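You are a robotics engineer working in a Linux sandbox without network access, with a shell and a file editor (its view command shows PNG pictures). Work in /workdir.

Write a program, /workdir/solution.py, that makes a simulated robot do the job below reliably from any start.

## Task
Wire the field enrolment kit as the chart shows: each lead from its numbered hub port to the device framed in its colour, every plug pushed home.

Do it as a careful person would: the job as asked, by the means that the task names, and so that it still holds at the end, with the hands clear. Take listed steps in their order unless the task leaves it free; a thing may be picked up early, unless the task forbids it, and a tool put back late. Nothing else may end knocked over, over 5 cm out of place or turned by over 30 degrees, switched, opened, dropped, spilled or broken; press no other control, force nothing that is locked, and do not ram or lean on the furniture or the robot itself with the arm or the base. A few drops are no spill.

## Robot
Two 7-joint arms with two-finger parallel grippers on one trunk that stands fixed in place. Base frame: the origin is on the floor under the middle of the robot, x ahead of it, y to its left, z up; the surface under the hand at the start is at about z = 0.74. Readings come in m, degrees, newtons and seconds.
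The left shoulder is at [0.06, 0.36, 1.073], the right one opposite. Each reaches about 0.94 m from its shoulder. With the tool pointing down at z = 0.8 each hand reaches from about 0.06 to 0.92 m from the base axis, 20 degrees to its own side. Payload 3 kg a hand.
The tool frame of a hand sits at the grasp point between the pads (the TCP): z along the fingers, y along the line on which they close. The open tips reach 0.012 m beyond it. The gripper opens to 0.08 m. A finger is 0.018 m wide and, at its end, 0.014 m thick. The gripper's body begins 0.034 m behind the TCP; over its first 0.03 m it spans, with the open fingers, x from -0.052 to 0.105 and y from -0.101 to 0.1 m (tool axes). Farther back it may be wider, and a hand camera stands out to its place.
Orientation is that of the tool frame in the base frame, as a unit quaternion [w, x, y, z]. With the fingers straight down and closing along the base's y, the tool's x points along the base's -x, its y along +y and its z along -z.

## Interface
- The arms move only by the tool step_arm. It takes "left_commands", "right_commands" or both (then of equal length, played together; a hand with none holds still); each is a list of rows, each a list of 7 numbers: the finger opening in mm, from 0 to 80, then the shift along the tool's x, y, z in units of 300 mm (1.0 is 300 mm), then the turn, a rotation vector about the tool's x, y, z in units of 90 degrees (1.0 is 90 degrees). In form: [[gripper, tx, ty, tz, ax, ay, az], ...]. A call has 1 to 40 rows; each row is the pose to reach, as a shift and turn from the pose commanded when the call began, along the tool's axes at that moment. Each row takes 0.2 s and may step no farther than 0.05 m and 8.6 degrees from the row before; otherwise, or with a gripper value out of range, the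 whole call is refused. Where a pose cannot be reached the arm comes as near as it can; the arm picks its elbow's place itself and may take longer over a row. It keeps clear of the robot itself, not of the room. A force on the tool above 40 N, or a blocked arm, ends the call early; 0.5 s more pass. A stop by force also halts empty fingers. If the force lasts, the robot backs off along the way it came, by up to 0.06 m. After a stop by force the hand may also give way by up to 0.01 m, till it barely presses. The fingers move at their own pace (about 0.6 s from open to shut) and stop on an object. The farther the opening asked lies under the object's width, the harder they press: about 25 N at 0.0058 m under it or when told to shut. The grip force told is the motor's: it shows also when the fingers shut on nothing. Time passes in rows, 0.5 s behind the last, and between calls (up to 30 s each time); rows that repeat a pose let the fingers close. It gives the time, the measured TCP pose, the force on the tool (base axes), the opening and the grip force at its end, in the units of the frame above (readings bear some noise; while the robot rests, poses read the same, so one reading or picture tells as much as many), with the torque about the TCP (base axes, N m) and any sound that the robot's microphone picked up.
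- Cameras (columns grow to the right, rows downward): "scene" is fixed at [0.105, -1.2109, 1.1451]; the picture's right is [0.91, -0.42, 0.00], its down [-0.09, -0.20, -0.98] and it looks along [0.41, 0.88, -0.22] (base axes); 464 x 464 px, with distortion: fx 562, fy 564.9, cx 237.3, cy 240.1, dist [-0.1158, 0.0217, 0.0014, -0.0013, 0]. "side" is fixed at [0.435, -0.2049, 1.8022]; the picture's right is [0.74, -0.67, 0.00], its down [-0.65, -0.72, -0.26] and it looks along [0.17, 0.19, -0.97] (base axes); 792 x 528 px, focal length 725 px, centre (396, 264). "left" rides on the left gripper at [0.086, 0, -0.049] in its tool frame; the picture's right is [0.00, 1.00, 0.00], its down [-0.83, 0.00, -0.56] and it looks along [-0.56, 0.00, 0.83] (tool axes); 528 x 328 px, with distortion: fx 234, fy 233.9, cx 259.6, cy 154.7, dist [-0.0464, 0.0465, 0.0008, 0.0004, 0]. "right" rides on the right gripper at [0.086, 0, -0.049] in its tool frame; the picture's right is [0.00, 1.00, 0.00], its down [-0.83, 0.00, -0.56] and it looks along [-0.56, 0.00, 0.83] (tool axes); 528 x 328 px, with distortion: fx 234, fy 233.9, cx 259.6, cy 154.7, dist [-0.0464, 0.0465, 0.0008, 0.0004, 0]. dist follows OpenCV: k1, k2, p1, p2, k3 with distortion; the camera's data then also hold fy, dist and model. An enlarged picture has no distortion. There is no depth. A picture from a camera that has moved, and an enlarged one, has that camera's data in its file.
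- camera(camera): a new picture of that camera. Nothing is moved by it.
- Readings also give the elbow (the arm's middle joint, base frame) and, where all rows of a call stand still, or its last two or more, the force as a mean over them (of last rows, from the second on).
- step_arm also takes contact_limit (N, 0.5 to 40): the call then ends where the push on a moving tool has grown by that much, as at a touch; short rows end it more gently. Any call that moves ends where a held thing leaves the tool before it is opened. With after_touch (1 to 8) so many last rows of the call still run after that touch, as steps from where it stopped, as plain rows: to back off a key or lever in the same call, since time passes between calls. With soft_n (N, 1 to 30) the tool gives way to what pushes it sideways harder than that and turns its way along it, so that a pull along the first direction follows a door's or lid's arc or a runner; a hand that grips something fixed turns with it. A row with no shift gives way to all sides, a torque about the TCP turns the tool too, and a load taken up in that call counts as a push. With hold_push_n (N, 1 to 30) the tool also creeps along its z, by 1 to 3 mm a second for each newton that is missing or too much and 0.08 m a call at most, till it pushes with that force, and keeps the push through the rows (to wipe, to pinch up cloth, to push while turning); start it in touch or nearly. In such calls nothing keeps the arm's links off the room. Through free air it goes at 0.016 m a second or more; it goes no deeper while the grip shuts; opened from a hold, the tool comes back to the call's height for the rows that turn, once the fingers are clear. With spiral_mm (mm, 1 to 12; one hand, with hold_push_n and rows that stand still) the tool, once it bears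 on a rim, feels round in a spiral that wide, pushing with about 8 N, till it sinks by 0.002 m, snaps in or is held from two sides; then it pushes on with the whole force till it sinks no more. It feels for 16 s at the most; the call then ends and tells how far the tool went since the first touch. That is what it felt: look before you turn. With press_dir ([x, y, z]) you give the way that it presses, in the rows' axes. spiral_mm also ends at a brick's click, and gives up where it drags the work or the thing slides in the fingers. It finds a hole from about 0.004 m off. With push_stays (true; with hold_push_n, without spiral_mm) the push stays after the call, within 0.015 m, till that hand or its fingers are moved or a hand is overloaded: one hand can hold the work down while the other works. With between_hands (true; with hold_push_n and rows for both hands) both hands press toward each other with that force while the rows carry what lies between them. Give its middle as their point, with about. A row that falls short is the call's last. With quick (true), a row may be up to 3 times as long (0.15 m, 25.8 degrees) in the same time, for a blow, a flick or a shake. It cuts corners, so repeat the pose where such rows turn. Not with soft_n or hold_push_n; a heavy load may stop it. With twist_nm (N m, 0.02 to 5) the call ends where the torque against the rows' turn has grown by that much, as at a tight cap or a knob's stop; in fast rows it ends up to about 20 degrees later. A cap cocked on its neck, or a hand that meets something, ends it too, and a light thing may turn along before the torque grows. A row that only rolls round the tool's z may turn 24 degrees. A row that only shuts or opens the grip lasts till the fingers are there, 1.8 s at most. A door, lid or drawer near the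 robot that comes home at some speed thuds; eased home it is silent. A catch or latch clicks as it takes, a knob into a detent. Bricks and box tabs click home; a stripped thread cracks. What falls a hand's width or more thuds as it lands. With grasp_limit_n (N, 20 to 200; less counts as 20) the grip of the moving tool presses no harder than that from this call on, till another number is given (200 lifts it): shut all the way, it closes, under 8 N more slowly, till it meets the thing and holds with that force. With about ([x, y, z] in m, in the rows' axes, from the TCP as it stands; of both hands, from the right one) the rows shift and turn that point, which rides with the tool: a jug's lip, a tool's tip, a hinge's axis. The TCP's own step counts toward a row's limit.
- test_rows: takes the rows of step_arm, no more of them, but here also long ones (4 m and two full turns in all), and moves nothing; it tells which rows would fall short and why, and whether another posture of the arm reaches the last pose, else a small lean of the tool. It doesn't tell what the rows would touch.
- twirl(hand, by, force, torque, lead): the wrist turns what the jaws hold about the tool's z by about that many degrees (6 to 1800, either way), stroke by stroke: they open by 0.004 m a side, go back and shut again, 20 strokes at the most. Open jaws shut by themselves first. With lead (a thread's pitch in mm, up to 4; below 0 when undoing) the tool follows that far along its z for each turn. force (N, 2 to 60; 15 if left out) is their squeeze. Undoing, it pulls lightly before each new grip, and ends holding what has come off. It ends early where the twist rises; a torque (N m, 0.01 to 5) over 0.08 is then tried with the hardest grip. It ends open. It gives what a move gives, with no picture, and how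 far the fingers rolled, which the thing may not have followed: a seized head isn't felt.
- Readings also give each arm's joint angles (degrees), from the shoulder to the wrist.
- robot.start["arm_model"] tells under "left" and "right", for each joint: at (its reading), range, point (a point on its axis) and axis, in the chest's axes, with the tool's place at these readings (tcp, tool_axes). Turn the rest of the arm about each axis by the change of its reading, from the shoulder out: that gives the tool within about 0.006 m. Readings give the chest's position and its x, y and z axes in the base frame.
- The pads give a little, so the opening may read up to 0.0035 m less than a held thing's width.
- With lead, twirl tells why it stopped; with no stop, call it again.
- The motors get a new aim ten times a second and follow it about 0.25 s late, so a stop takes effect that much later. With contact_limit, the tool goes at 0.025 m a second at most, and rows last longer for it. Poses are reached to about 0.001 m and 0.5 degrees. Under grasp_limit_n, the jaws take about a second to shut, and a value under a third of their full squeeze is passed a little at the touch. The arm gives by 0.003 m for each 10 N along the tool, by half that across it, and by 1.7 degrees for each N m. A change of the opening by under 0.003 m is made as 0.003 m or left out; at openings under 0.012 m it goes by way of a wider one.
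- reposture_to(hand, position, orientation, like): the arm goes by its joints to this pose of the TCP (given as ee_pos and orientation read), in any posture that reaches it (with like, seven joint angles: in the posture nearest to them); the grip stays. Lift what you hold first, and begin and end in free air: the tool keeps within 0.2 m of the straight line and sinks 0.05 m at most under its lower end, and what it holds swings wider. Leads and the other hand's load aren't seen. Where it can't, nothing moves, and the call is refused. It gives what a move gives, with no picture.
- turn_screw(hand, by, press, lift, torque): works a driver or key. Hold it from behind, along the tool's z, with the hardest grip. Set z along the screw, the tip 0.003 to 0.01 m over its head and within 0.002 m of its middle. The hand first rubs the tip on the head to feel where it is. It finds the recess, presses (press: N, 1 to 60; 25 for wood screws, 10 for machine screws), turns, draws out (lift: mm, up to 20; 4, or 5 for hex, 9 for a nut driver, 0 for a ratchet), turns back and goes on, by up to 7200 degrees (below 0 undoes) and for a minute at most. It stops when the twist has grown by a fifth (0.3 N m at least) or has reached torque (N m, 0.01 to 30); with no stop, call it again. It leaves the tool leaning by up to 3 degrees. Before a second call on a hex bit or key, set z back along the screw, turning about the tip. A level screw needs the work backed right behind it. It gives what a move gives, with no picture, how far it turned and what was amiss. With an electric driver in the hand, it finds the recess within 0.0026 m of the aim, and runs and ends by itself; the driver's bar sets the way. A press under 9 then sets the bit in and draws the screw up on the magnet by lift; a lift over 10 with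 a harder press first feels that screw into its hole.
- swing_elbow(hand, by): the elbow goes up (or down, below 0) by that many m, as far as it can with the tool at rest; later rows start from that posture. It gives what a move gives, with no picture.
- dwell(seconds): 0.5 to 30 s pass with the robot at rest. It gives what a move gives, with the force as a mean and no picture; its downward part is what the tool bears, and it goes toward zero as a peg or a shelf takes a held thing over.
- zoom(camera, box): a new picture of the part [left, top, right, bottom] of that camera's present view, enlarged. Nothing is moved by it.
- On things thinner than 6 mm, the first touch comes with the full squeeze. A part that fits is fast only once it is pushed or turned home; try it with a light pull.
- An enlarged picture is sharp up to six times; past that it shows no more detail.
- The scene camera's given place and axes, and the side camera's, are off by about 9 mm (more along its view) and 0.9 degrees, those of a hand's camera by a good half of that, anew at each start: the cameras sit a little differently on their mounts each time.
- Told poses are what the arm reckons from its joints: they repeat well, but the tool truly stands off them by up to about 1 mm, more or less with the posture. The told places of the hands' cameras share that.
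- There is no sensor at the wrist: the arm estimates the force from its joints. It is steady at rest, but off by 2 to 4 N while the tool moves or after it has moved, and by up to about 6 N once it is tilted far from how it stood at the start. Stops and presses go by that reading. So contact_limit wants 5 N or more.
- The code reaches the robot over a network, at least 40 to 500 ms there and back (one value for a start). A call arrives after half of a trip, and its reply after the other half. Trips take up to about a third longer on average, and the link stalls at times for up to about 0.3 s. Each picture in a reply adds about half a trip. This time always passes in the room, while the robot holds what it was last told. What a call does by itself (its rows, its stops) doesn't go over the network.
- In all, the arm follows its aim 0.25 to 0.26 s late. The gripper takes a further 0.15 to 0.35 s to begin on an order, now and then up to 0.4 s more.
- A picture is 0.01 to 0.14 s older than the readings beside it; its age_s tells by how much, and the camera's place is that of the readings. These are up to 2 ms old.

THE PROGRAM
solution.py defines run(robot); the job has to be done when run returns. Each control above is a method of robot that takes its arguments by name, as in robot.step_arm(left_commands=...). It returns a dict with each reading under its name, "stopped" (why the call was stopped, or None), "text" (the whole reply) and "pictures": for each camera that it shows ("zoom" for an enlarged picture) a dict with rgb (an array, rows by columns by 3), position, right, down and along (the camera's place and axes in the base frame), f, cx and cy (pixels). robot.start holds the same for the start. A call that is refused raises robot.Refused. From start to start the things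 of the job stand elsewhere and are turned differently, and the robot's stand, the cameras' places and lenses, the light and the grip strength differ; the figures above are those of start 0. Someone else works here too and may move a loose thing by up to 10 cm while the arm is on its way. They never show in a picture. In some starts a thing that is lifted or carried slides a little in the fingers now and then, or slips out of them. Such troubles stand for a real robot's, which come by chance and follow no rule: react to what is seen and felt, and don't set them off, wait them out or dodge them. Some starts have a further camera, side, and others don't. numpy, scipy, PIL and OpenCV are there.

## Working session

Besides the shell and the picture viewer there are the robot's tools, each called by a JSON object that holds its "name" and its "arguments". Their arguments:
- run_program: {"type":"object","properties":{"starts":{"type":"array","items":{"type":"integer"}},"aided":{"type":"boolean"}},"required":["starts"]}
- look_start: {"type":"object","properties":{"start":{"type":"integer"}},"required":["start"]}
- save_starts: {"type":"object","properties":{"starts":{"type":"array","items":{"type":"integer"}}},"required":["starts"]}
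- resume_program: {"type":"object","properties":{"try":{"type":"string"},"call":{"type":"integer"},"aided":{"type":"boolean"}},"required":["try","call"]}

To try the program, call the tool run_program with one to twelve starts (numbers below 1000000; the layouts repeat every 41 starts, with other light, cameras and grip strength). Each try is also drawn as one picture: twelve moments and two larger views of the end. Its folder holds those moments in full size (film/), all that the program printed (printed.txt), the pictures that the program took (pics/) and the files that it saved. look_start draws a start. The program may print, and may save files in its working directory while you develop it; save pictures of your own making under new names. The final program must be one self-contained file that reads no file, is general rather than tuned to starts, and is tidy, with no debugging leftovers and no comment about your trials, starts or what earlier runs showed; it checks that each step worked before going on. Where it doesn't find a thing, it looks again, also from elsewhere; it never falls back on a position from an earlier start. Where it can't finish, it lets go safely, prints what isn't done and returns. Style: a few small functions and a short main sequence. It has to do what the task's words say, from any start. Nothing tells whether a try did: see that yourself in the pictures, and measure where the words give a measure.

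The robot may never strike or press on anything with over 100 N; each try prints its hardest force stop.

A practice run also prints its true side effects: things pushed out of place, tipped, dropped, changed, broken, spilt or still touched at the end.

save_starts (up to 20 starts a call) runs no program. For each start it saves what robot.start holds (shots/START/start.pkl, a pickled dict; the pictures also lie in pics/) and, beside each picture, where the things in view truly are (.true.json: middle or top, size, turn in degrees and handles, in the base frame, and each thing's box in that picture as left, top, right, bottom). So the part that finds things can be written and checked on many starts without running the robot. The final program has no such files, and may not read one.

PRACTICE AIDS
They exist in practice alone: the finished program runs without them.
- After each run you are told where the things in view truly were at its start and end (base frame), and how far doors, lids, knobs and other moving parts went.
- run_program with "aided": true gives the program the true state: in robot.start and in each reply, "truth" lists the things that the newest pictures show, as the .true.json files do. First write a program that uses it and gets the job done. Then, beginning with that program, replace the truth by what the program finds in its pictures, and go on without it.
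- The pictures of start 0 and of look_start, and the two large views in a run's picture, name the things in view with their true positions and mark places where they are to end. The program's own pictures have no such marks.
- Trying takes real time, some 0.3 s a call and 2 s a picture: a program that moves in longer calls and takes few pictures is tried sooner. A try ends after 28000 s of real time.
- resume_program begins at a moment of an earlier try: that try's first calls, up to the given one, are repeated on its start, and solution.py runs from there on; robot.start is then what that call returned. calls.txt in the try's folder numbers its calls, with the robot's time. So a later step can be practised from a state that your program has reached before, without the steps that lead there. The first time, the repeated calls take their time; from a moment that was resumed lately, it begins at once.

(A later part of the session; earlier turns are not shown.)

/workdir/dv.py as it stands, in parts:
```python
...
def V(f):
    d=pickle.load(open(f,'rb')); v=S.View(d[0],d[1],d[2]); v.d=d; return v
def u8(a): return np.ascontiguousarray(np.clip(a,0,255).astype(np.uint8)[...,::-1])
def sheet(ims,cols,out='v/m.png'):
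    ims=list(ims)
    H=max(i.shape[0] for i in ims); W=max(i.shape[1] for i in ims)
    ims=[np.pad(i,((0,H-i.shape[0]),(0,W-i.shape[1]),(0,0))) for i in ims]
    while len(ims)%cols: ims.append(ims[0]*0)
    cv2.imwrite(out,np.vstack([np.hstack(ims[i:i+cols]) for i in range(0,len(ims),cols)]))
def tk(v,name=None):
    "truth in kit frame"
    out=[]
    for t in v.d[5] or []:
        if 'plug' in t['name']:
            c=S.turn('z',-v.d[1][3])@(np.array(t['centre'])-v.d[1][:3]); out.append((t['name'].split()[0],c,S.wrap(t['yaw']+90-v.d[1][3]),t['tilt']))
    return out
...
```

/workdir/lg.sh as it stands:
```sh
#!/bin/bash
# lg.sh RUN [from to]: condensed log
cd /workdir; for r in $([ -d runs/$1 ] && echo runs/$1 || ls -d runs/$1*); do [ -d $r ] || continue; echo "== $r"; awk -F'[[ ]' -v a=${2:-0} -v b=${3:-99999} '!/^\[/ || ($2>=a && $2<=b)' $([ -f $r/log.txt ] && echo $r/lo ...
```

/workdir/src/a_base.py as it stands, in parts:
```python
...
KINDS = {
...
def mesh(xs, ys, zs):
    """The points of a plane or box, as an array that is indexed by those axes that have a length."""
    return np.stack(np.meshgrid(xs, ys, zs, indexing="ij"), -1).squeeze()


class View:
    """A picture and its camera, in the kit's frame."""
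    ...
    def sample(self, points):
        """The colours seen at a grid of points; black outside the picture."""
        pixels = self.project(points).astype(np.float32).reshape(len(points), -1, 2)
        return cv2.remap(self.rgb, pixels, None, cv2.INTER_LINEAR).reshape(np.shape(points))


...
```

```bash
cd /workdir && python3 -c "import mujoco; print(mujoco.__version__)"; cat > t_ins.py <<'P'
import sys,re,glob
import numpy as np
from collections import defaultdict
R=defaultdict(list)
for r in sorted(glob.glob('runs/%s*'%sys.argv[1])):
    cur=None
    for l in open(r+'/log.txt'):
        m=re.search(r"plug_in \('(\w+)', '(\w+)'\)",l)
        if m: cur=(m[1],m[2]); tries=0; rec=[]; continue
        if not cur: continue
        if 'see_held' in l: tries+=1; rec.append([])
        m=re.search(r"([lr]) to \((.*?)\) at \((.*?)\) F \[(.*?)\]",l)
        if m and rec: rec[-1].append((m[1],[float(x) for x in m[2].split()],[float(x) for x in m[3].split()],[float(x) for x in m[4].split()]))
        if 'plug_in ->' in l:
            if rec and rec[0]:
                a=rec[0][0]; z=rec[-1][-2] if len(rec[-1])>1 else a
                R[cur].append((r[9:],a[0],tries,'True' in l,a[2][0]-a[1][0],z[2][1]-a[1][1],z[2][2]-a[1][2],z[3]))
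            cur=None
for k in sorted(R,key=lambda k:k[::-1]):
    v=R[k]; print(k,len(v),'first',sum(t==1 and ok for _,_,t,ok,*_ in v),'second',sum(t==2 and ok for _,_,t,ok,*_ in v),'F',np.median([x[7] for x in v if x[3]],0))
    if len(sys.argv)>2 and k[0] in sys.argv[2:]:
        for x in v: print('    ',x[:4],np.round(x[4:7],1),x[7])
P
python3 t_ins.py 024 orange red;  W=200 ./lg.sh 024_start10 478 512
```

```text
3.10.0
('blue', 'device') 10 first 10 second 0 F [-14.5   0.    3.5]
('green', 'device') 12 first 10 second 1 F [-14.   0.   2.]
('orange', 'device') 13 first 3 second 7 F [-14.5   1.    1.5]
     ('start1', 'r', 2, True) [-8.8 -0.3  1. ] [-25.0, -8.0, 6.0]
     ('start10', 'l', 2, False) [-8.5 -1.6  2.3] [-31.0, 2.0, 8.0]
     ('start10', 'l', 2, False) [-8.6 -0.4 -4.4] [-27.0, 1.0, 4.0]
     ('start10', 'l', 1, True) [-6.8 -0.7  0.3] [-14.0, -0.0, 2.0]
     ('start13', 'l', 2, True) [-6.2  0.5  1.6] [-27.0, -1.0, 7.0]
     ('start16', 'r', 1, True) [-6.9  0.4 -0.5] [-3.0, -5.0, 1.0]
     ('start25', 'l', 2, True) [-5.8 -1.1  2.6] [-19.0, 3.0, 1.0]
     ('start28', 'r', 2, True) [-6.8 -0.6  1.4] [-1.0, 0.0, -0.0]
     ('start3', 'l', 2, True) [-6.3 -0.8  1.9] [-17.0, 4.0, 5.0]
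     ('start37', 'r', 2, False) [-0.8 -0.1  3. ] [-24.0, -7.0, 5.0]
     ('start37', 'l', 1, True) [-4.5 -0.2 -0.3] [-15.0, 2.0, 1.0]
     ('start39', 'l', 2, True) [-6.5 -1.   1.5] [-10.0, 2.0, 2.0]
     ('start5', 'l', 2, True) [-8.4 -0.3  2.8] [-7.0, 3.0, 0.0]
('purple', 'device') 1 first 0 second 1 F [ 2.  1. -2.]
('red', 'device') 11 first 10 second 1 F [-16.   1.   5.]
     ('start1', 'l', 1, True) [-4.7  0.9  0.3] [-17.0, 2.0, 6.0]
     ('start10', 'l', 1, True) [-4.3 -0.6  0. ] [-20.0, -3.0, 3.0]
     ('start11', 'l', 1, True) [-6.5 -0.9  0.3] [-19.0, -8.0, 5.0]
     ('start13', 'l', 1, True) [-3.5  0.5 -0.2] [-16.0, 1.0, 4.0]
     ('start16', 'l', 1, True) [-6.  -0.2  0. ] [-16.0, -1.0, 5.0]
     ('start25', 'l', 1, True) [-4.6  0.1  0.6] [-18.0, 1.0, 5.0]
     ('start28', 'l', 1, True) [-4.1 -0.3  0. ] [-13.0, 1.0, 5.0]
     ('start3', 'l', 1, True) [-3.3 -0.6  0.2] [-11.0, 2.0, 3.0]
     ('start37', 'l', 1, True) [-4.1  0.1  0.2] [-14.0, 1.0, 2.0]
     ('start39', 'l', 2, True) [-8.4 -0.3 -2.2] [-21.0, -0.0, 5.0]
     ('start5', 'l', 1, True) [-3.5  0.2  0. ] [-15.0, -1.0, 3.0]
('white', 'device') 10 first 9 second 1 F [-15.    1.    2.5]
('yellow', 'device') 14 first 10 second 1 F [-14.   0.   3.]
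('blue', 'hub') 11 first 10 second 1 F [-17.   1.   2.]
('green', 'hub') 11 first 11 second 0 F [-15.   3.   3.]
('orange', 'hub') 11 first 6 second 0 F [-16.5   2.    3.5]
     ('start10', 'r', 2, False) [-8.5  0.   1.2] [-21.0, -3.0, 4.0]
     ('start11', 'l', 1, True) [-6.8 -0.5  0.4] [-25.0, -5.0, 7.0]
     ('start13', 'l', 2, False) [-16.7  -1.1   0.6] [-20.0, 2.0, 5.0]
     ('start13', 'l', 2, False) [-11.4   0.4  -3.3] [-2.0, -1.0, -1.0]
     ('start13', 'l', 1, True) [-6.6  0.3  1.3] [-17.0, 6.0, 3.0]
     ('start25', 'r', 2, False) [-17.4  -0.5  -9.3] [-18.0, -4.0, 2.0]
     ('start25', 'r', 1, True) [-5.1  0.6  0.9] [-16.0, -5.0, 6.0]
     ('start3', 'r', 1, True) [-17.7   1.3  -1.1] [-3.0, 1.0, -1.0]
     ('start37', 'l', 1, True) [-7.9 -0.2  0.1] [-13.0, 3.0, 4.0]
     ('start5', 'l', 2, False) [-16.8  -1.1  -4.3] [-1.0, 1.0, -0.0]
     ('start5', 'l', 1, True) [-6.9 -0.1  0.5] [-17.0, 3.0, 2.0]
('purple', 'hub') 3 first 3 second 0 F [-18.   1.   3.]
('red', 'hub') 13 first 7 second 4 F [-13.   1.   3.]
     ('start1', 'r', 2, True) [-13.6  -1.1   1. ] [-15.0, -3.0, 2.0]
     ('start10', 'l', 2, False) [-8.1  0.7 -1.9] [-29.0, -0.0, 3.0]
     ('start10', 'l', 1, True) [-6.7 -0.6  0.2] [-11.0, 1.0, 3.0]
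     ('start11', 'l', 1, True) [-11.5  -0.5   1.2] [-15.0, -3.0, 6.0]
     ('start13', 'l', 1, True) [-8.5  0.2  0. ] [-21.0, 5.0, 3.0]
     ('start16', 'l', 2, True) [-11.2   0.2   2.9] [-1.0, -2.0, -0.0]
     ('start25', 'l', 1, True) [-9.2  0.1 -0.1] [-13.0, 5.0, 3.0]
     ('start28', 'l', 2, True) [-11.6   0.4   1. ] [-1.0, 0.0, -0.0]
     ('start3', 'l', 2, True) [-11.3   0.1   0.2] [5.0, 1.0, -3.0]
     ('start37', 'l', 1, True) [-9.2  0.   0.4] [-19.0, 4.0, 4.0]
     ('start39', 'l', 1, True) [-5.7 -0.1  0.2] [-18.0, 3.0, 6.0]
     ('start5', 'l', 2, False) [-7.1  0.7 -4.5] [-25.0, 4.0, 5.0]
     ('start5', 'l', 1, True) [-0.9  0.3 -0.7] [-7.0, 3.0, -0.0]
('white', 'hub') 11 first 11 second 0 F [-16.   0.   4.]
('yellow', 'hub') 11 first 10 second 1 F [-12.   1.   3.]
== runs/024_start10
[478 1654] survey -> 9: ora(-119 357 81 0.72) ora(-134 -178 -98 0.71)
[478 1654] handle ora(-119 357 81 0.72) device l (-119.9 351.1 16.6 81 14 -4) b6 s0 c0.01 
[480 1658] look_closely -> l (-119.9 354.1 16.6 81 14 -4) b6 s0 c0.01
[482 1661] l to (-119.9 354.1 16.6 81 14 -4) at (-120.3 353.4 16.5 81.3 13.8 -4.3) F [-0. 0. -1.] op 21.8 
[483 1663] l to (-120.1 353.8 16.5) at (-120.3 354.4 16.6 81.4 13.8 -4.2) F [ 0. 0. -2.] op 16.2 
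[483 1663] pick -> ok
[483 1663] plug_in ('orange', 'device')
[485 1683] see_held -> lift 0.5 tilt 0
[487 1692] l to (-21 197.1 50.6 0 13.8 0) at (-29.5 196.9 50.2 -0.2 13.8 0) F [-2. 0. -1.] op 16.2 STOP
[488 1695] l to (-24.6) at (-28 196.4 50.3 -0.3 13.6 0) F [-9. 0. 2.] op 16.2 
[489 1697] l to (-21.9) at (-27.7 196.4 50.3 -0.2 13.6 0.1) F [-17. 1. 4.] op 16.2 
[490 1700] l to (-20.4) at (-27.6 196.4 50.3 -0.2 13.4 0.1) F [-23. 2. 6.] op 15.8 
[492 1704] see_held -> lift 0.3 tilt 1
[494 1712] l to (-21 197.1 50 0 13.8 0) at (-29.1 196.9 49.8 -0 14 0) F [ 0. -1. -1.] op 15.8 STOP
[495 1743] > the left tool went since the first touch: [0.0065, -0.001, 0.0031]
[495 1743] > stopped in row 10 (left hand): it sank and bears again, or is held from two sides; the commanded pose is now the measured one
[495 1743] l to (-29.1 196.9 49.8) at (-21.7 195.6 53 2 8.9 -0.8) F [-0. 0. -2.] op 15.8 STOP
[496 1745] l to (-16.8) at (-21.6 195.6 53.1 1.9 8.8 -0.6) F [-17. 2. 3.] op 15.8 
[497 1747] l to (-15.5) at (-21.6 195.6 53 1.9 8.7 -0.6) F [-20. 2. 4.] op 15.8 
[498 1748] l to (-14.3) at (-21.5 195.6 53 1.8 8.4 -0.6) F [-26. 1. 6.] op 15.8 
[499 1750] l to (-13) at (-21.4 195.6 53 1.8 8.3 -0.6) F [-28. 2. 7.] op 15.8 
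[500 1751] l to (-12) at (-21.4 195.5 52.9 1.8 8.1 -0.5) F [-31. 2. 8.] op 15.8 
[501 1753] l to (-11.4) at (-21.3 195.5 52.9 1.8 8.1 -0.5) F [-31. 2. 8.] op 15.8 
[502 1759] plug_in -> False
[502 1759] lay_down ora(-119 357 81 0.72)
[502 1759] free_spot -> ('(-154.9 354.1 15.5 81 13.8 0)', False)
[503 1794] l to (-154.9 354.1 45.5 81 13.8 0) at (-154 354.5 45.4 80.6 13.9 -0) F [ 0. -1. -2.] op 15.8 
[504 1803] l to (-154.5 354.2 15.5) at (-154.5 354.9 16.9 80.6 13.9 -0) F [ 1. 0. -1.] op 15.8 STOP
```

```bash
cd /workdir && python3 - <<'P'
from dv import *
ims=[]
for r in ['024_start1','024_start10','024_start25']:
    fs=sorted(glob.glob('runs/%s/p*_find_devices.pkl'%r))
    for y in (.3598,.2782,.1974,-.1974,-.2773,-.3574,-.4375):
        v=V(fs[0 if y>0 else 1]); P=S.mesh(0.0,y+np.arange(.02,-.02,-.0002),.04+np.arange(.015,-.015,-.0002))
        im=u8(v.sample(P).transpose(1,0,2)*1.2); im[75,::6]=(0,255,0); im[::6,100]=(0,255,0); ims.append(im)
fs=sorted(glob.glob('runs/024_start1/p*_calibrate.pkl'))
for y in S.PORT_Y:
    v=V(fs[4]); v=S.View(v.d[0],V(fs[4]).d[1],V(fs[4]).d[2]); P=S.mesh(0.0,y+np.arange(.02,-.02,-.0002),.04+np.arange(.015,-.015,-.0002))
    im=u8(v.sample(P).transpose(1,0,2)*1.2); im[75,::6]=(0,255,0); im[::6,100]=(0,255,0); ims.append(im)
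sheet(ims,7)
P
```

```text
(no output)
```

View /workdir/v/m.png

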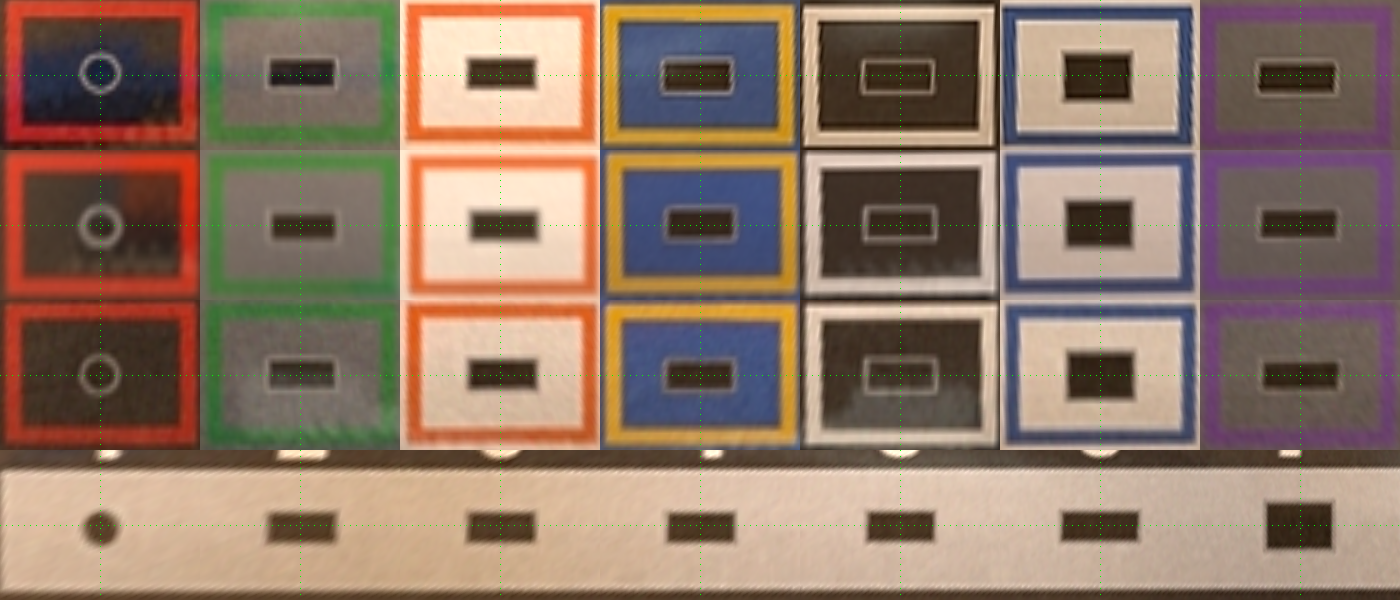

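```bash
cd /workdir && python3 - <<'P'
from dv import *
ims=[]
from collections import defaultdict
R=defaultdict(list)
for f in sorted(glob.glob('runs/024*/p*_regauge.pkl')):
    v=V(f); sock,gp,back,_=v.d[6]; m=v.d[4]
    T=[t for t in tk(v) if t[0]==sock[0] and np.linalg.norm(t[1]-m[:3])<.03]
    if T:
        c=T[0][1]; d=(c-m[:3]-[back,0,S.KINDS[sock[0]].height/2-gp[2]])*1e3; R[sock].append([*d,T[0][2],T[0][3]])
        if sock==('orange','device'): print(f[9:22],v.d[3],d.round(1),round(T[0][2],1),T[0][3],(gp[:3]*1e3).round(1),gp[3:].round(1),(m[:3]*1e3).round(1),m[3:].round(1))
    if sock==('orange','device'):
        im=cv2.resize(u8(v.rgb[::-1,::-1]),(350,217)); cv2.putText(im,f[14:22],(3,14),0,.5,(0,255,255),1); ims.append(im)
for k in R: print(k,np.median(R[k],0).round(1))
sheet(ims[:16],4)
P
```

```text
start1/p450_r left [17.7  1.8  0.1] 4.0 90 [-115.9  229.2   17. ] [90.  14.3 -4.2] [-52.3 197.8  50.9] [ 0.1 14.3  0.1]
start1/p466_r right [ 0.7  0.6 -0.1] 1.0 89 [-117.1  238.2   16.7] [73.  14.  -3.9] [-51.9 196.9  51.7] [ 0.2 14.  -0.3]
start1/p473_r right [ 0.6 -0.2 -0.6] -0.0 89 [-117.1  238.2   16.6] [73.  14.  -3.9] [-51.8 197.7  51.1] [ 0.1 13.7 -0.2]
start10/p485_ left [-0.5  0.2 -0.2] 1.0 90 [-120.3  354.4   16.6] [81.4 13.8 -4.2] [-52.2 197.2  50.9] [ 0.3 13.7  0.1]
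start10/p492_ left [-0.3 -0.2 -0.2] -0.0 91 [-120.3  354.4   16.1] [81.4 13.8 -4.2] [-52.4 197.6  50.4] [ 0.1 14.  -0. ]
start10/p522_ left [-1.  -0.6  0. ] 1.0 90 [-153.5  354.7   15.2] [81.1 24.   0.1] [-52.7 197.   50.3] [-0.2 24.  -0.3]
start10/p529_ left [-1.  -0.6  2. ] -0.0 98 [-153.5  354.7   16.7] [ 0. 32.  0.] [-54.  196.   51.8] [-0.1 31.7  0. ]
start10/p559_ left [ 0.5 -0.3 -0.3] -0.0 90 [-120.2  350.9   15. ] [80.1 13.9 -0.3] [-56.2 196.7  50.4] [ 0.2 14.  -0.1]
start13/p394_ left [ 0.7  0.4 -0.1] 1.0 90 [-109.   252.2   16.6] [97.8 14.  -4. ] [-52.  198.   51.5] [ 0.3 14.1 -0. ]
start13/p401_ left [-0.1  0.4 -0. ] 1.0 89 [-109.   252.2   16.6] [97.8 14.  -4. ] [-52.2 198.   50.4] [ 0.2 13.7 -0.1]
start16/p325_ right [-3.2 -0.2  0.5] 1.0 84 [-217.2   33.1   17.5] [152.4  14.1   0. ] [-51.6 196.1  52.8] [ 0.2 14.4  0.1]
start25/p325_ left [-0.7  0.7  0.4] -179.0 90 [-237.1  480.8   17. ] [116.2  14.2  -3.9] [-51.7 197.9  52. ] [ 0.1 14.3  0.1]
start25/p332_ left [-0.2  0.7 -0.4] -180.0 90 [-237.1  480.8   16.8] [116.2  14.2  -3.9] [-52.2 197.9  51.6] [ 0.1 14.3  0.1]
start28/p433_ right [-0.5  0.3 -0.6] 1.0 91 [-119.8  289.1   17. ] [87.3 13.9 -3.8] [-51.6 196.8  51.3] [ 0.3 14.  -0. ]
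start28/p440_ right [-0.4 -0.6 -0.7] 0.0 91 [-119.8  289.1   16.5] [87.3 13.9 -3.8] [-52.7 197.7  50.9] [ 0.2 13.9 -0. ]
start3/p788_r left [-0.5  0.1  1.1] -179.0 90 [-116.5  192.3   17.2] [100.9  14.   -4. ] [-51.9 197.   51.7] [ 0.1 14.1 -0.1]
start3/p795_r left [-1.  -0.2  1.5] -180.0 90 [-116.5  192.3   17.2] [100.9  14.   -4. ] [-51.4 198.3  52.3] [-0.3 13.9  0. ]
start37/p1071 right [-6.4 -0.5 -0.6] -0.0 90 [-103.2  339.1   18.7] [90.  14.  -4.1] [-50.8 197.3  52.8] [ 0.1 14.  -0.2]
start37/p1081 right [-6.1 -0.6  2.2] -0.0 86 [-103.2  339.1   20.9] [90.  14.  -4.1] [-52.1 197.4  56.2] [-0.2 13.8  0.1]
start37/p1121 left [-2.2 -0.6  1.9] -0.0 88 [-140.5  315.1   16.4] [64.9 13.9 -4.1] [-51.6 197.8  50.6] [ 0.3 13.9 -0.2]
start39/p325_ left [0.3 0.9 0.6] 1.0 90 [-122.2  250.    16.8] [90.1 14.  -4.3] [-51.8 197.4  51.3] [ 0.1 14.   0.1]
start39/p332_ left [-0.1  0.6 -0.1] -0.0 90 [-122.2  250.    16. ] [90.1 14.  -4.3] [-52.4 197.7  50.2] [ 0.1 13.7 -0.1]
start5/p666_r left [-1.   1.3  0.3] 1.0 90 [-116.7  161.2   16.4] [78.  13.8 -4.1] [-52.1 197.3  50.3] [ 0.1 13.8  0.2]
start5/p673_r left [-1.4  0.4 -0.1] 1.0 91 [-116.7  161.2   16.5] [78.  13.8 -4.1] [-51.7 198.2  50.8] [-0.2 14.   0.1]
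('white', 'hub') [-2.5 -0.  -0.1  1.  90. ]
('red', 'hub') [ 2.3 -0.1 -0.3 -0.  90. ]
('yellow', 'hub') [ 0.2 -0.  -0.2  0.5 90. ]
('green', 'hub') [-0.8  0.3  0.3 -0.  90. ]
('yellow', 'device') [ 0.4 -0.1  0.1 -0.  90. ]
('orange', 'device') [-0.5  0.1 -0.   0.  90. ]
('white', 'device') [-3.6 -0.3 -0.1 -0.  90. ]
('green', 'device') [-2.  -0.1  0.5  0.  90. ]
('red', 'device') [-1.6  0.2  0.7  0.  90. ]
('orange', 'hub') [ 4.6 -0.2 -0.2  0.  90. ]
```

View /workdir/v/m.png

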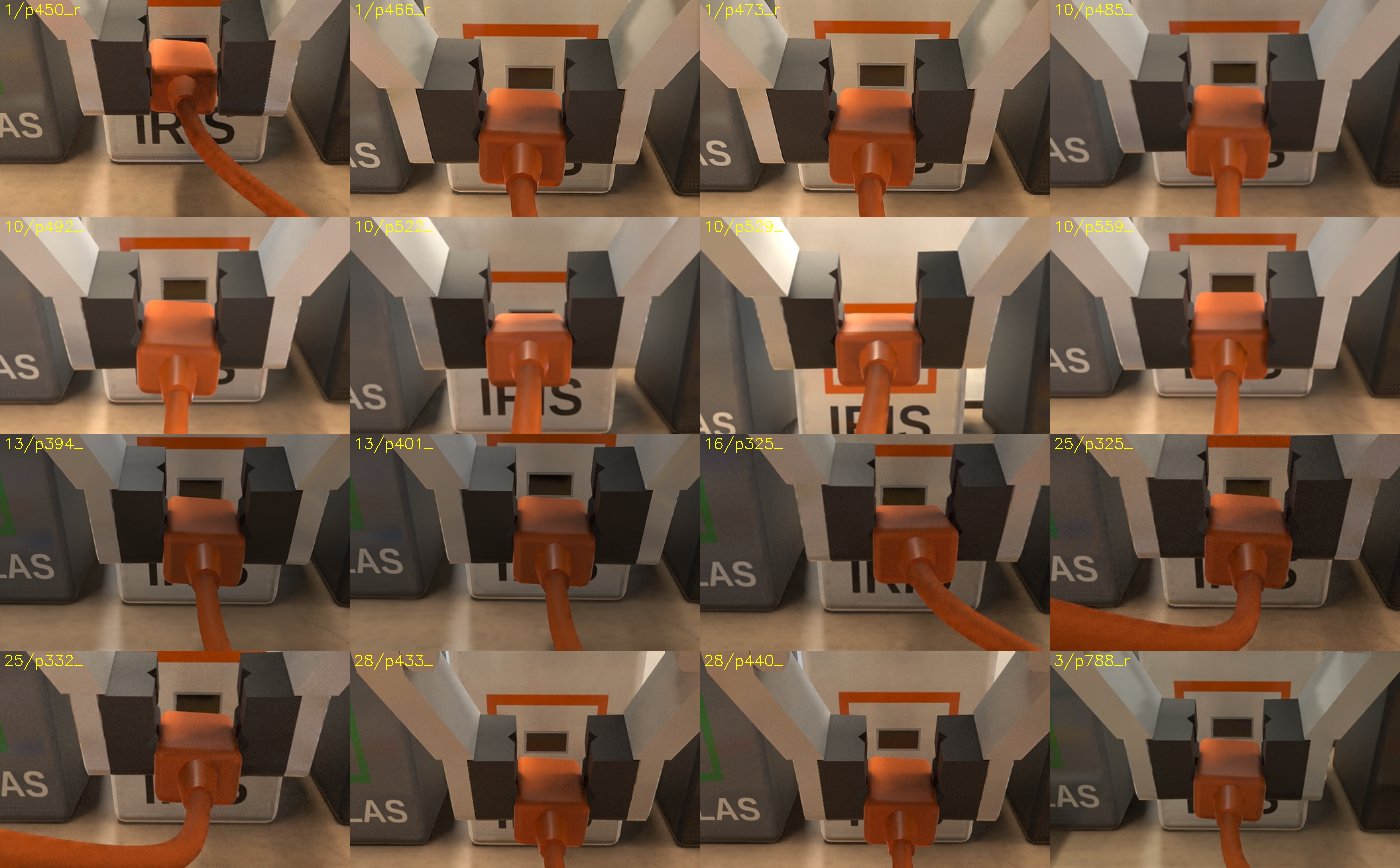

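```bash
cd /workdir && wc -l src/*.py && cat src/a_base.py
```

```text
  197 src/a_base.py
  188 src/b_kit.py
  159 src/c_scene.py
  376 src/d_act.py
  130 src/e_plan.py
   25 src/exp1.py
   35 src/exp2.py
   30 src/exp3.py
    7 src/exp4.py
   18 src/exp5.py
   36 src/exp6.py
    1 src/m_rake.py
  103 src/xdev.py
    1 src/xstate.py
 1306 total
"""Wire the enrolment kit: each lead from its numbered hub port to the device framed in its colour.

Places are given in the kit's frame (m): x = 0 on the kit's face and negative in front of it,
y = 0 at the hub's middle port, z = 0 on the table. A hand's pose is (x, y, z, yaw, pitch, roll):
yaw 0 looks at the kit, and a positive pitch leans the hand back over the cord of a held plug.
"""
import contextlib
import copy
import itertools
from collections import namedtuple

import cv2
import numpy as np
from scipy import ndimage, optimize
from scipy.spatial.transform import Rotation

TABLE_Z = 0.74
PORT_Z = 0.04
PORT_Y = 0.038 * np.arange(3, -4, -1)
CAMERA_AT = np.array([0.086, 0.0, -0.049])
CAMERA_ALONG = np.array([-0.56, 0.0, 0.83])
ELBOW_ON_TOP = [0, 10, 0, 120, 0, 60, 0]

# A lead's tint (see chroma), its plugs' size and the height of its device.
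Kind = namedtuple("Kind", "tint width height tip device")
KINDS = {
    "red": Kind(0.57 - 0.39j, 0.012, 0.012, 0.010, 0.063),
    "orange": Kind(0.62 - 0.09j, 0.017, 0.011, 0.009, 0.101),
    "yellow": Kind(0.53 + 0.32j, 0.017, 0.011, 0.009, 0.068),
    "green": Kind(-0.30 + 0.44j, 0.017, 0.011, 0.009, 0.086),
    "white": Kind(-0.26 - 0.02j, 0.017, 0.011, 0.009, 0.066),
    "blue": Kind(-0.83 - 0.19j, 0.015, 0.013, 0.013, 0.071),
    "purple": Kind(-0.53 - 0.39j, 0.020, 0.011, 0.009, 0.111),
}
HUB_HEIGHT = 0.076
HALF_BODY = 0.015
CORD_SPAN = 0.5
CORD_WIDTH = 0.005
MOST_ATTEMPTS = 18
Plug = namedtuple("Plug", "colour x y heading score")


# ---------------------------------------------------------------- geometry

def turn(axis, degrees):
    cos, sin = direction(degrees)
    return np.roll([[1.0, 0.0, 0.0], [0.0, cos, -sin], [0.0, sin, cos]], "xyz".index(axis), (0, 1))


def tool_axes(yaw, pitch, roll=0.0):
    return turn("z", yaw) @ turn("x", roll) @ turn("y", -pitch) @ np.diag([-1.0, 1.0, -1.0])


def wrap(degrees):
    return (degrees + 180.0) % 360.0 - 180.0


def direction(degrees):
    return np.array([np.cos(np.radians(degrees)), np.sin(np.radians(degrees))])


def aim(target, yaw, pitch, distance):
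    """The pose in which the hand's camera looks at a point from this distance."""
    return [*(target - tool_axes(yaw, pitch) @ (CAMERA_AT + distance * CAMERA_ALONG)), yaw, pitch, 0.0]


def mesh(xs, ys, zs):
    """The points of a plane or box, as an array that is indexed by those axes that have a length."""
    return np.stack(np.meshgrid(xs, ys, zs, indexing="ij"), -1).squeeze()


class View:
    """A picture and its camera, in the kit's frame."""

    def __init__(self, picture, frame, mount):
        self.picture = picture
        self.rgb = np.asarray(picture["rgb"], np.float32)
        axes = np.stack([picture[key] for key in ("right", "down", "along")], 1)
        to_kit = turn("z", -frame[3])
        self.origin = to_kit @ (picture["position"] + axes @ mount[:3] - frame[:3])
        self.axes = to_kit @ axes @ Rotation.from_rotvec(mount[3:], degrees=True).as_matrix()

    def project(self, points):
        picture, local = self.picture, (np.asarray(points) - self.origin) @ self.axes
        depth = np.maximum(local[..., 2], 1e-3)
        x, y = np.clip(local[..., 0] / depth, -1.6, 1.6), np.clip(local[..., 1] / depth, -1.6, 1.6)
        if "dist" in picture:
            k1, k2, p1, p2, k3 = picture["dist"]
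            r2 = x * x + y * y
            gain = 1 + r2 * (k1 + r2 * (k2 + r2 * k3))
            x, y = (x * gain + 2 * p1 * x * y + p2 * (r2 + 2 * x * x),
                    y * gain + 2 * p2 * x * y + p1 * (r2 + 2 * y * y))
        return np.stack([picture["cx"] + picture["f"] * x,
                         picture["cy"] + picture.get("fy", picture["f"]) * y], -1)

    def sample(self, points):
        """The colours seen at a grid of points; black outside the picture."""
        pixels = self.project(points).astype(np.float32).reshape(len(points), -1, 2)
        return cv2.remap(self.rgb, pixels, None, cv2.INTER_LINEAR).reshape(np.shape(points))


# ---------------------------------------------------------------- the hands

class Hand:
    """One arm, with its own estimate of the kit's frame and of its camera's mounting error."""

    def __init__(self, robot, name):
        self.robot, self.name, self.reply = robot, name, robot.start
        self.side = 1 if name == "left" else -1
        self.shoulder = np.add(robot.start["chest position"], robot.start["arm_model"][name]["point"][0])
        self.frame = np.array([0.0, 0.0, TABLE_Z, 0.0])
        self.mount = np.zeros(6)
        self.grip = 80
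        self.pose = np.zeros(6)
        self.pose = self.measured()
        self.snapped = False

    def reading(self, key):
        return np.array(self.reply[f"{self.name}_{key}"])

    def measured(self):
        to_kit = turn("z", -self.frame[3])
        axes = to_kit @ Rotation.from_quat(np.roll(self.reading("orientation"), -1)).as_matrix()
        yaw, roll, pitch = Rotation.from_matrix(axes @ tool_axes(0, 0)).as_euler("ZXY", degrees=True)
        place = to_kit @ (self.reading("ee_pos") - self.frame[:3])
        return np.array([*place, self.pose[3] + wrap(yaw - self.pose[3]), -pitch, roll])

    def force(self):
        return turn("z", -self.frame[3]) @ self.reading("ft_force")

    def set_frame(self, frame):
        self.frame = np.array(frame)
        self.pose = self.measured()

    def spare_reach(self, pose):
        """How much farther (m) the arm could stretch in this pose; negative if it is out of reach."""
        to_base = turn("z", self.frame[3])
        along = to_base @ tool_axes(*pose[3:])[:, 2]
        span = self.frame[:3] + to_base @ pose[:3] - 0.207 * along - self.shoulder
        rise = span @ along
        yaw = self.side * (pose[3] + self.frame[3] - np.degrees(np.arctan2(span[1], span[0])))
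        stretch = 0.712 - np.hypot(rise, np.linalg.norm(span - rise * along) - 0.088)
        return min(stretch, 0.002 * (124 - yaw), 0.002 * (160 + yaw))

    def rows(self, path):
        axes = tool_axes(*self.pose[3:])
        return [[float(self.grip), *((pose[:3] - self.pose[:3]) @ axes / 0.3).tolist(),
                 *(Rotation.from_matrix(axes.T @ tool_axes(*pose[3:])).as_rotvec(degrees=True) / 90).tolist()]
                for pose in path]

    def move(self, *waypoints, grip=None, step=0.045, hold=0, touching=False, **options):
        """Go through the waypoints (poses, or their first numbers). Returns False if the arm was stopped."""
        self.grip = self.grip if grip is None else grip
        path = [self.pose]
        for waypoint in waypoints:
            change = np.concatenate([waypoint, path[-1][len(waypoint):]]) - path[-1]
            count = int(max(np.linalg.norm(change[:3]) / step, np.linalg.norm(change[3:]) / 8) + 1)
            path += [path[-1] + change * (k + 1) / count for k in range(count)]
        path = path[1:] + [path[-1]] * hold
        for first in range(0, len(path), 40):
            part = path[first:first + 40]
            self.reply = self.robot.step_arm(**{f"{self.name}_commands": self.rows(part)}, **options)
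            self.snapped |= "snap" in self.reply["text"].partition("heard")[2]
            error = self.measured() - part[-1]
            lost = self.reply["stopped"] or (not touching and np.linalg.norm(error[:3]) > 0.004)
            self.pose = part[-1] + error * (1.0 if lost else 0.0 if touching else 0.4)
            if self.reply["stopped"]:
                return False
        return True

    def shift(self, dx=0.0, dy=0.0, dz=0.0, **options):
        return self.move(self.pose[:3] + [dx, dy, dz], **options)

    def look(self, box=None):
        """A picture from the hand's camera, enlarged if a box is given."""
        if box is None:
            picture = self.robot.camera(camera=self.name)["pictures"][self.name]
        else:
            picture = self.robot.zoom(camera=self.name, box=[int(edge) for edge in box])["pictures"]["zoom"]
        return View(picture, self.frame, self.mount)

    def off_by(self, pose):
        return np.linalg.norm(self.measured()[:3] - pose[:3])

    def unwind(self):
        """Rise into free air and bring the arm's elbow back on top."""
        self.move([*self.pose[:2], max(self.pose[2], 0.15)], [min(self.pose[0], -0.2), self.pose[1], 0.27, 0, 0, 0])
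        with contextlib.suppress(self.robot.Refused):
            self.reply = self.robot.reposture_to(hand=self.name, position=self.reading("ee_pos").tolist(),
                                                 orientation=self.reading("orientation").tolist(), like=ELBOW_ON_TOP)
        self.pose = self.measured()

    def park(self):
        place = turn("z", -self.frame[3]) @ (self.shoulder + [0.42, 0.34 * self.side, -0.1] - self.frame[:3])
        if np.linalg.norm(place - self.pose[:3]) > 0.02:
            self.move([*self.pose[:2], max(self.pose[2], 0.15)], [*place, 0, 0, 0])
```

```bash
cd /workdir && cat src/b_kit.py
```

```text
# ---------------------------------------------------------------- finding the kit

def match_hub(view):
    """The best match (score, x, y) of the hub's white strip with its seven ports."""
    strip = np.zeros((21, 150), np.float32)
    strip[4:17, 7:143] = 1
    for port in range(7):
        strip[9:12, 15 + 19 * port:21 + 19 * port] = 0
    ys, zs = np.arange(-0.9, 0.9, 0.002), PORT_Z + 0.002 * np.arange(-10, 11)
    matches = []
    for x in np.arange(0.35, 1.0, 0.003):
        face = np.ascontiguousarray(view.sample(mesh(x, ys, zs)).mean(2).T)
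        whole = cv2.matchTemplate(face, strip, cv2.TM_CCOEFF_NORMED)[0]
        ports = cv2.matchTemplate(face[9:12, 9:-9], strip[9:12, 9:-9], cv2.TM_CCOEFF_NORMED)[0]
        scores = np.minimum(whole, ports)
        matches.append((scores.max(), x, ys[scores.argmax() + 75]))
    return max(matches)


def find_hub(robot, hands):
    """Set both hands' frames roughly on the hub, looking from other places if the first pictures miss it."""
    best = max(match_hub(View(robot.start["pictures"][hand.name], hand.frame, hand.mount)) for hand in hands)
    for x, y in ((0.35, 0.1), (0.5, 0.1), (0.35, 0.45), (0.5, 0.45)):
        for hand, other in (hands, hands[::-1]):
            if best[0] < 0.6:
                other.park()
                hand.move([x, y * hand.side, 0.3, 0, 5, 0], hold=1)
                best = max(best, match_hub(hand.look()))
    for hand in hands:
        hand.set_frame([best[1], best[2], TABLE_Z, 0.0])
    return best[0] > 0.5


def see_ports(view):
    """The pixels of the hub's ports, as (port index, pixel) pairs: dark spots on the white strip."""
    pitch = 0.0004
    ys, zs = np.arange(-0.16, 0.16, pitch), PORT_Z + np.arange(-0.032, 0.032, pitch)
    face = cv2.GaussianBlur(view.sample(mesh(0.0, ys, zs)).mean(2), (0, 0), 0.8)
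    strip = np.minimum(ndimage.grey_closing(face, (61, 1)), ndimage.grey_closing(face, (1, 33)))
    dark = (strip - face) / (strip + 5)
    labels, _ = ndimage.label(dark > 0.3)
    found = []
    for index, box in enumerate(ndimage.find_objects(labels), 1):
        spot = labels == index
        width, height = (pitch * (side.stop - side.start) for side in box)
        if (0.005 < width < 0.019 and 0.004 < height < 0.013 and spot[box].mean() > 0.68
                and strip[spot].mean() > 0.5 * np.percentile(face, 90)):
            weight = np.clip((dark - 0.15) / 0.25, 0, 1) * ndimage.binary_dilation(spot, iterations=3)
            y, z = np.array([ys[0], zs[0]]) + pitch * np.array(ndimage.center_of_mass(weight))
            port = np.abs(PORT_Y - y).argmin()
            if abs(PORT_Y[port] - y) < 0.016 and abs(z - PORT_Z) < 0.02:
                found.append((port, view.project([0.0, y, z])))
    return found


def calibrate(hand):
    """Look at the hub from several sides and fit the kit's frame and the camera's mounting to its ports."""
    pictures, start = [], np.concatenate([hand.frame, hand.mount])
    spread = np.array([0.03, 0.03, 0.0005, 0.03, 0.006, 0.006, 0.006, 0.6, 0.6, 0.6])

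    def misfit(state):
        errors = [View(picture, state[:4], state[4:]).project(mesh(0.0, PORT_Y, PORT_Z))[list(ports)] - pixels
                  for picture, ports, pixels in pictures]
        return np.concatenate([error.ravel() / 0.4 for error in errors] + [(state - start) / spread])

    for yaw, pitch, distance in ((0, 15, 0.31), (-35, 15, 0.22), (0, 3, 0.22), (0, 27, 0.21), (35, 15, 0.22),
                                 (20, 27, 0.28), (-20, 27, 0.28)):
        pose = aim([0.0, 0.0, PORT_Z + 0.01], yaw * hand.side, pitch, distance)
        if len(pictures) < 5 and hand.spare_reach(pose) > 0 and hand.move(pose, grip=80, hold=2):
            view = hand.look([100, 30, 420, 229])
            found = see_ports(view)
            if len(found) >= 4:
                pictures.append((view.picture, *zip(*found)))
                state = optimize.least_squares(misfit, start, loss="soft_l1", x_scale=spread).x
                hand.mount = state[4:]
                hand.set_frame(state[:4])
    return len(pictures) >= 3


def chroma(rgb, table):
    """Colours against the table's: hue and strength as a complex number, and the brightness."""
    ratio = (rgb + 4) / (table + 4)
    light = ratio.mean(-1)
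    red, green, blue = np.moveaxis(ratio, -1, 0)
    return ((red - blue) / 2 ** 0.5 + 1j * (2 * green - red - blue) / 6 ** 0.5) / light, light


def table_colour(view):
    colours = view.sample(mesh(np.arange(-0.3, -0.02, 0.005), np.arange(-0.5, 0.5, 0.005), 0.0)).reshape(-1, 3)
    return np.median(colours[colours[:, 0] > 1.25 * colours[:, 2]], 0)


def name_colours(tints):
    """Give each of these tints the name of a different lead; also returns the worst mismatch."""
    known = np.array([kind.tint for kind in KINDS.values()])
    mismatch = np.abs(np.asarray(tints)[:, None] - known)
    rows, columns = optimize.linear_sum_assignment(mismatch ** 2)
    return [list(KINDS)[column] for column in columns], mismatch[rows, columns].max(initial=0)


def see_chart(view):
    """The colours of the chart's bars from the first line down, or None."""
    ys, zs = np.arange(-0.17, 0.17, 0.001), np.arange(0.30, 0.06, -0.001)
    sheet = view.sample(mesh(0.075, ys, zs) + np.outer(zs, [0.45, 0, 0]))
    paper = np.median(sheet.reshape(-1, 3), 0)
    bars = ndimage.binary_opening(np.abs(chroma(sheet, paper)[0]) > 0.25, np.ones((80, 4)))
    labels, count = ndimage.label(bars.sum(0) > 80)
    if count != len(KINDS) - 1:
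        return None
    lines = np.array(ndimage.center_of_mass(bars.sum(0), labels, range(1, count + 1)))[:, 0]
    across = np.flatnonzero(bars.sum(1) > 0.5 * bars.sum(1).max())
    spacing = np.median(np.diff(lines))
    if np.diff(lines).max() > 1.5 * spacing:
        white = lines[np.diff(lines).argmax()] + spacing
    else:
        numbers = sheet[across[-1] + 3:across[-1] + 25].mean((0, 2))
        white = min(lines[0] - spacing, lines[-1] + spacing, key=lambda line: np.interp(line, range(len(zs)), numbers))
    lines = np.clip(np.sort([*lines, white]), 0, len(zs) - 1).astype(int)
    colours = np.median(sheet[across[10:-10]][:, lines], 0)
    names, mismatch = name_colours(chroma(colours, paper * [1.2, 1.0, 0.82])[0])
    return names if mismatch < 0.45 else None


def read_chart(hand):
    for yaw, pitch, distance in ((0, 35, 0.36), (-15, 30, 0.40), (15, 40, 0.40)):
        hand.move(aim([0.13, 0.0, 0.17], yaw, pitch, distance), hold=1)
        names = see_chart(hand.look())
        if names:
            return names
    return None


def see_frames(view, side):
    """The coloured frames on the devices at one side of the hub, as (score, y, tint)."""
    pitch = 0.0005
    ys, zs = side * np.arange(0.15, 0.50, pitch), PORT_Z + np.arange(-0.024, 0.024, pitch)
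    face = cv2.GaussianBlur(view.sample(mesh(0.0, ys, zs)), (0, 0), 1.0)
    shade, contrasts, colours = np.log(face + 20), [], []
    for axis, offset, size in ((0, 35, (4, 44, 1)), (1, 25, (64, 4, 1))):
        line = ndimage.uniform_filter(shade, size)
        ridge = [line - np.roll(line, step, axis) for step in (-6, 6)]
        ridge = np.where(ridge[0] * ridge[1] > 0, (ridge[0] + ridge[1]) / 2, 0)
        contrasts += [np.roll(ridge, step, axis) for step in (-offset, offset)]
        colours += [np.roll(ndimage.uniform_filter(face, size), step, axis) for step in (-offset, offset)]
    mean = np.mean(contrasts, 0)
    strength = np.linalg.norm(mean, axis=-1)
    score = np.min(np.sum(contrasts * mean, -1), 0) / (strength + 1e-6)
    score[:, :28] = score[:, -28:] = 0
    frames = []
    for i, j in np.argwhere((score == ndimage.maximum_filter(score, (101, 101))) & (score > 0.09)):
        weight = np.maximum(strength[i - 4:i + 5, j - 4:j + 5] - 0.7 * strength[i, j], 0)
        if weight.shape == (9, 9):
            tint = chroma(np.median([colour[i, j] for colour in colours], 0), table_colour(view))[0]
            frames.append((score[i, j], ys[i] + side * pitch * (ndimage.center_of_mass(weight)[0] - 4), tint))
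    return frames


def nearest_hand(hands, pose):
    """The hand that reaches this pose best; the others make way."""
    hand = max(hands, key=lambda each: each.spare_reach(np.array(pose)))
    return take_turn(hands, hand)


def take_turn(hands, hand):
    for other in hands:
        if other is not hand:
            other.park()
    return hand


def find_devices(hands):
    """The y of each colour's device socket, or None."""
    frames = []
    for yaw, pitch, distance in ((0, 18, 0.23), (0, 28, 0.28), (15, 22, 0.26)):
        for side in (1, -1):
            pose = aim([0.0, 0.31 * side, 0.05], yaw * side, pitch, distance)
            hand = nearest_hand(hands, pose)
            hand.move(pose, hold=2)
            frames += see_frames(hand.look([80, 5, 440, 229]), side)
        found = {}
        for _, y, tint in sorted(frames, key=lambda frame: -frame[0]):
            if len(found) < len(KINDS) and all(abs(y - known) > 0.06 for known in found):
                found[y] = tint
        names, mismatch = name_colours(list(found.values()))
        if len(found) == len(KINDS) and mismatch < 0.5:
            return dict(zip(names, found))
    return None
```

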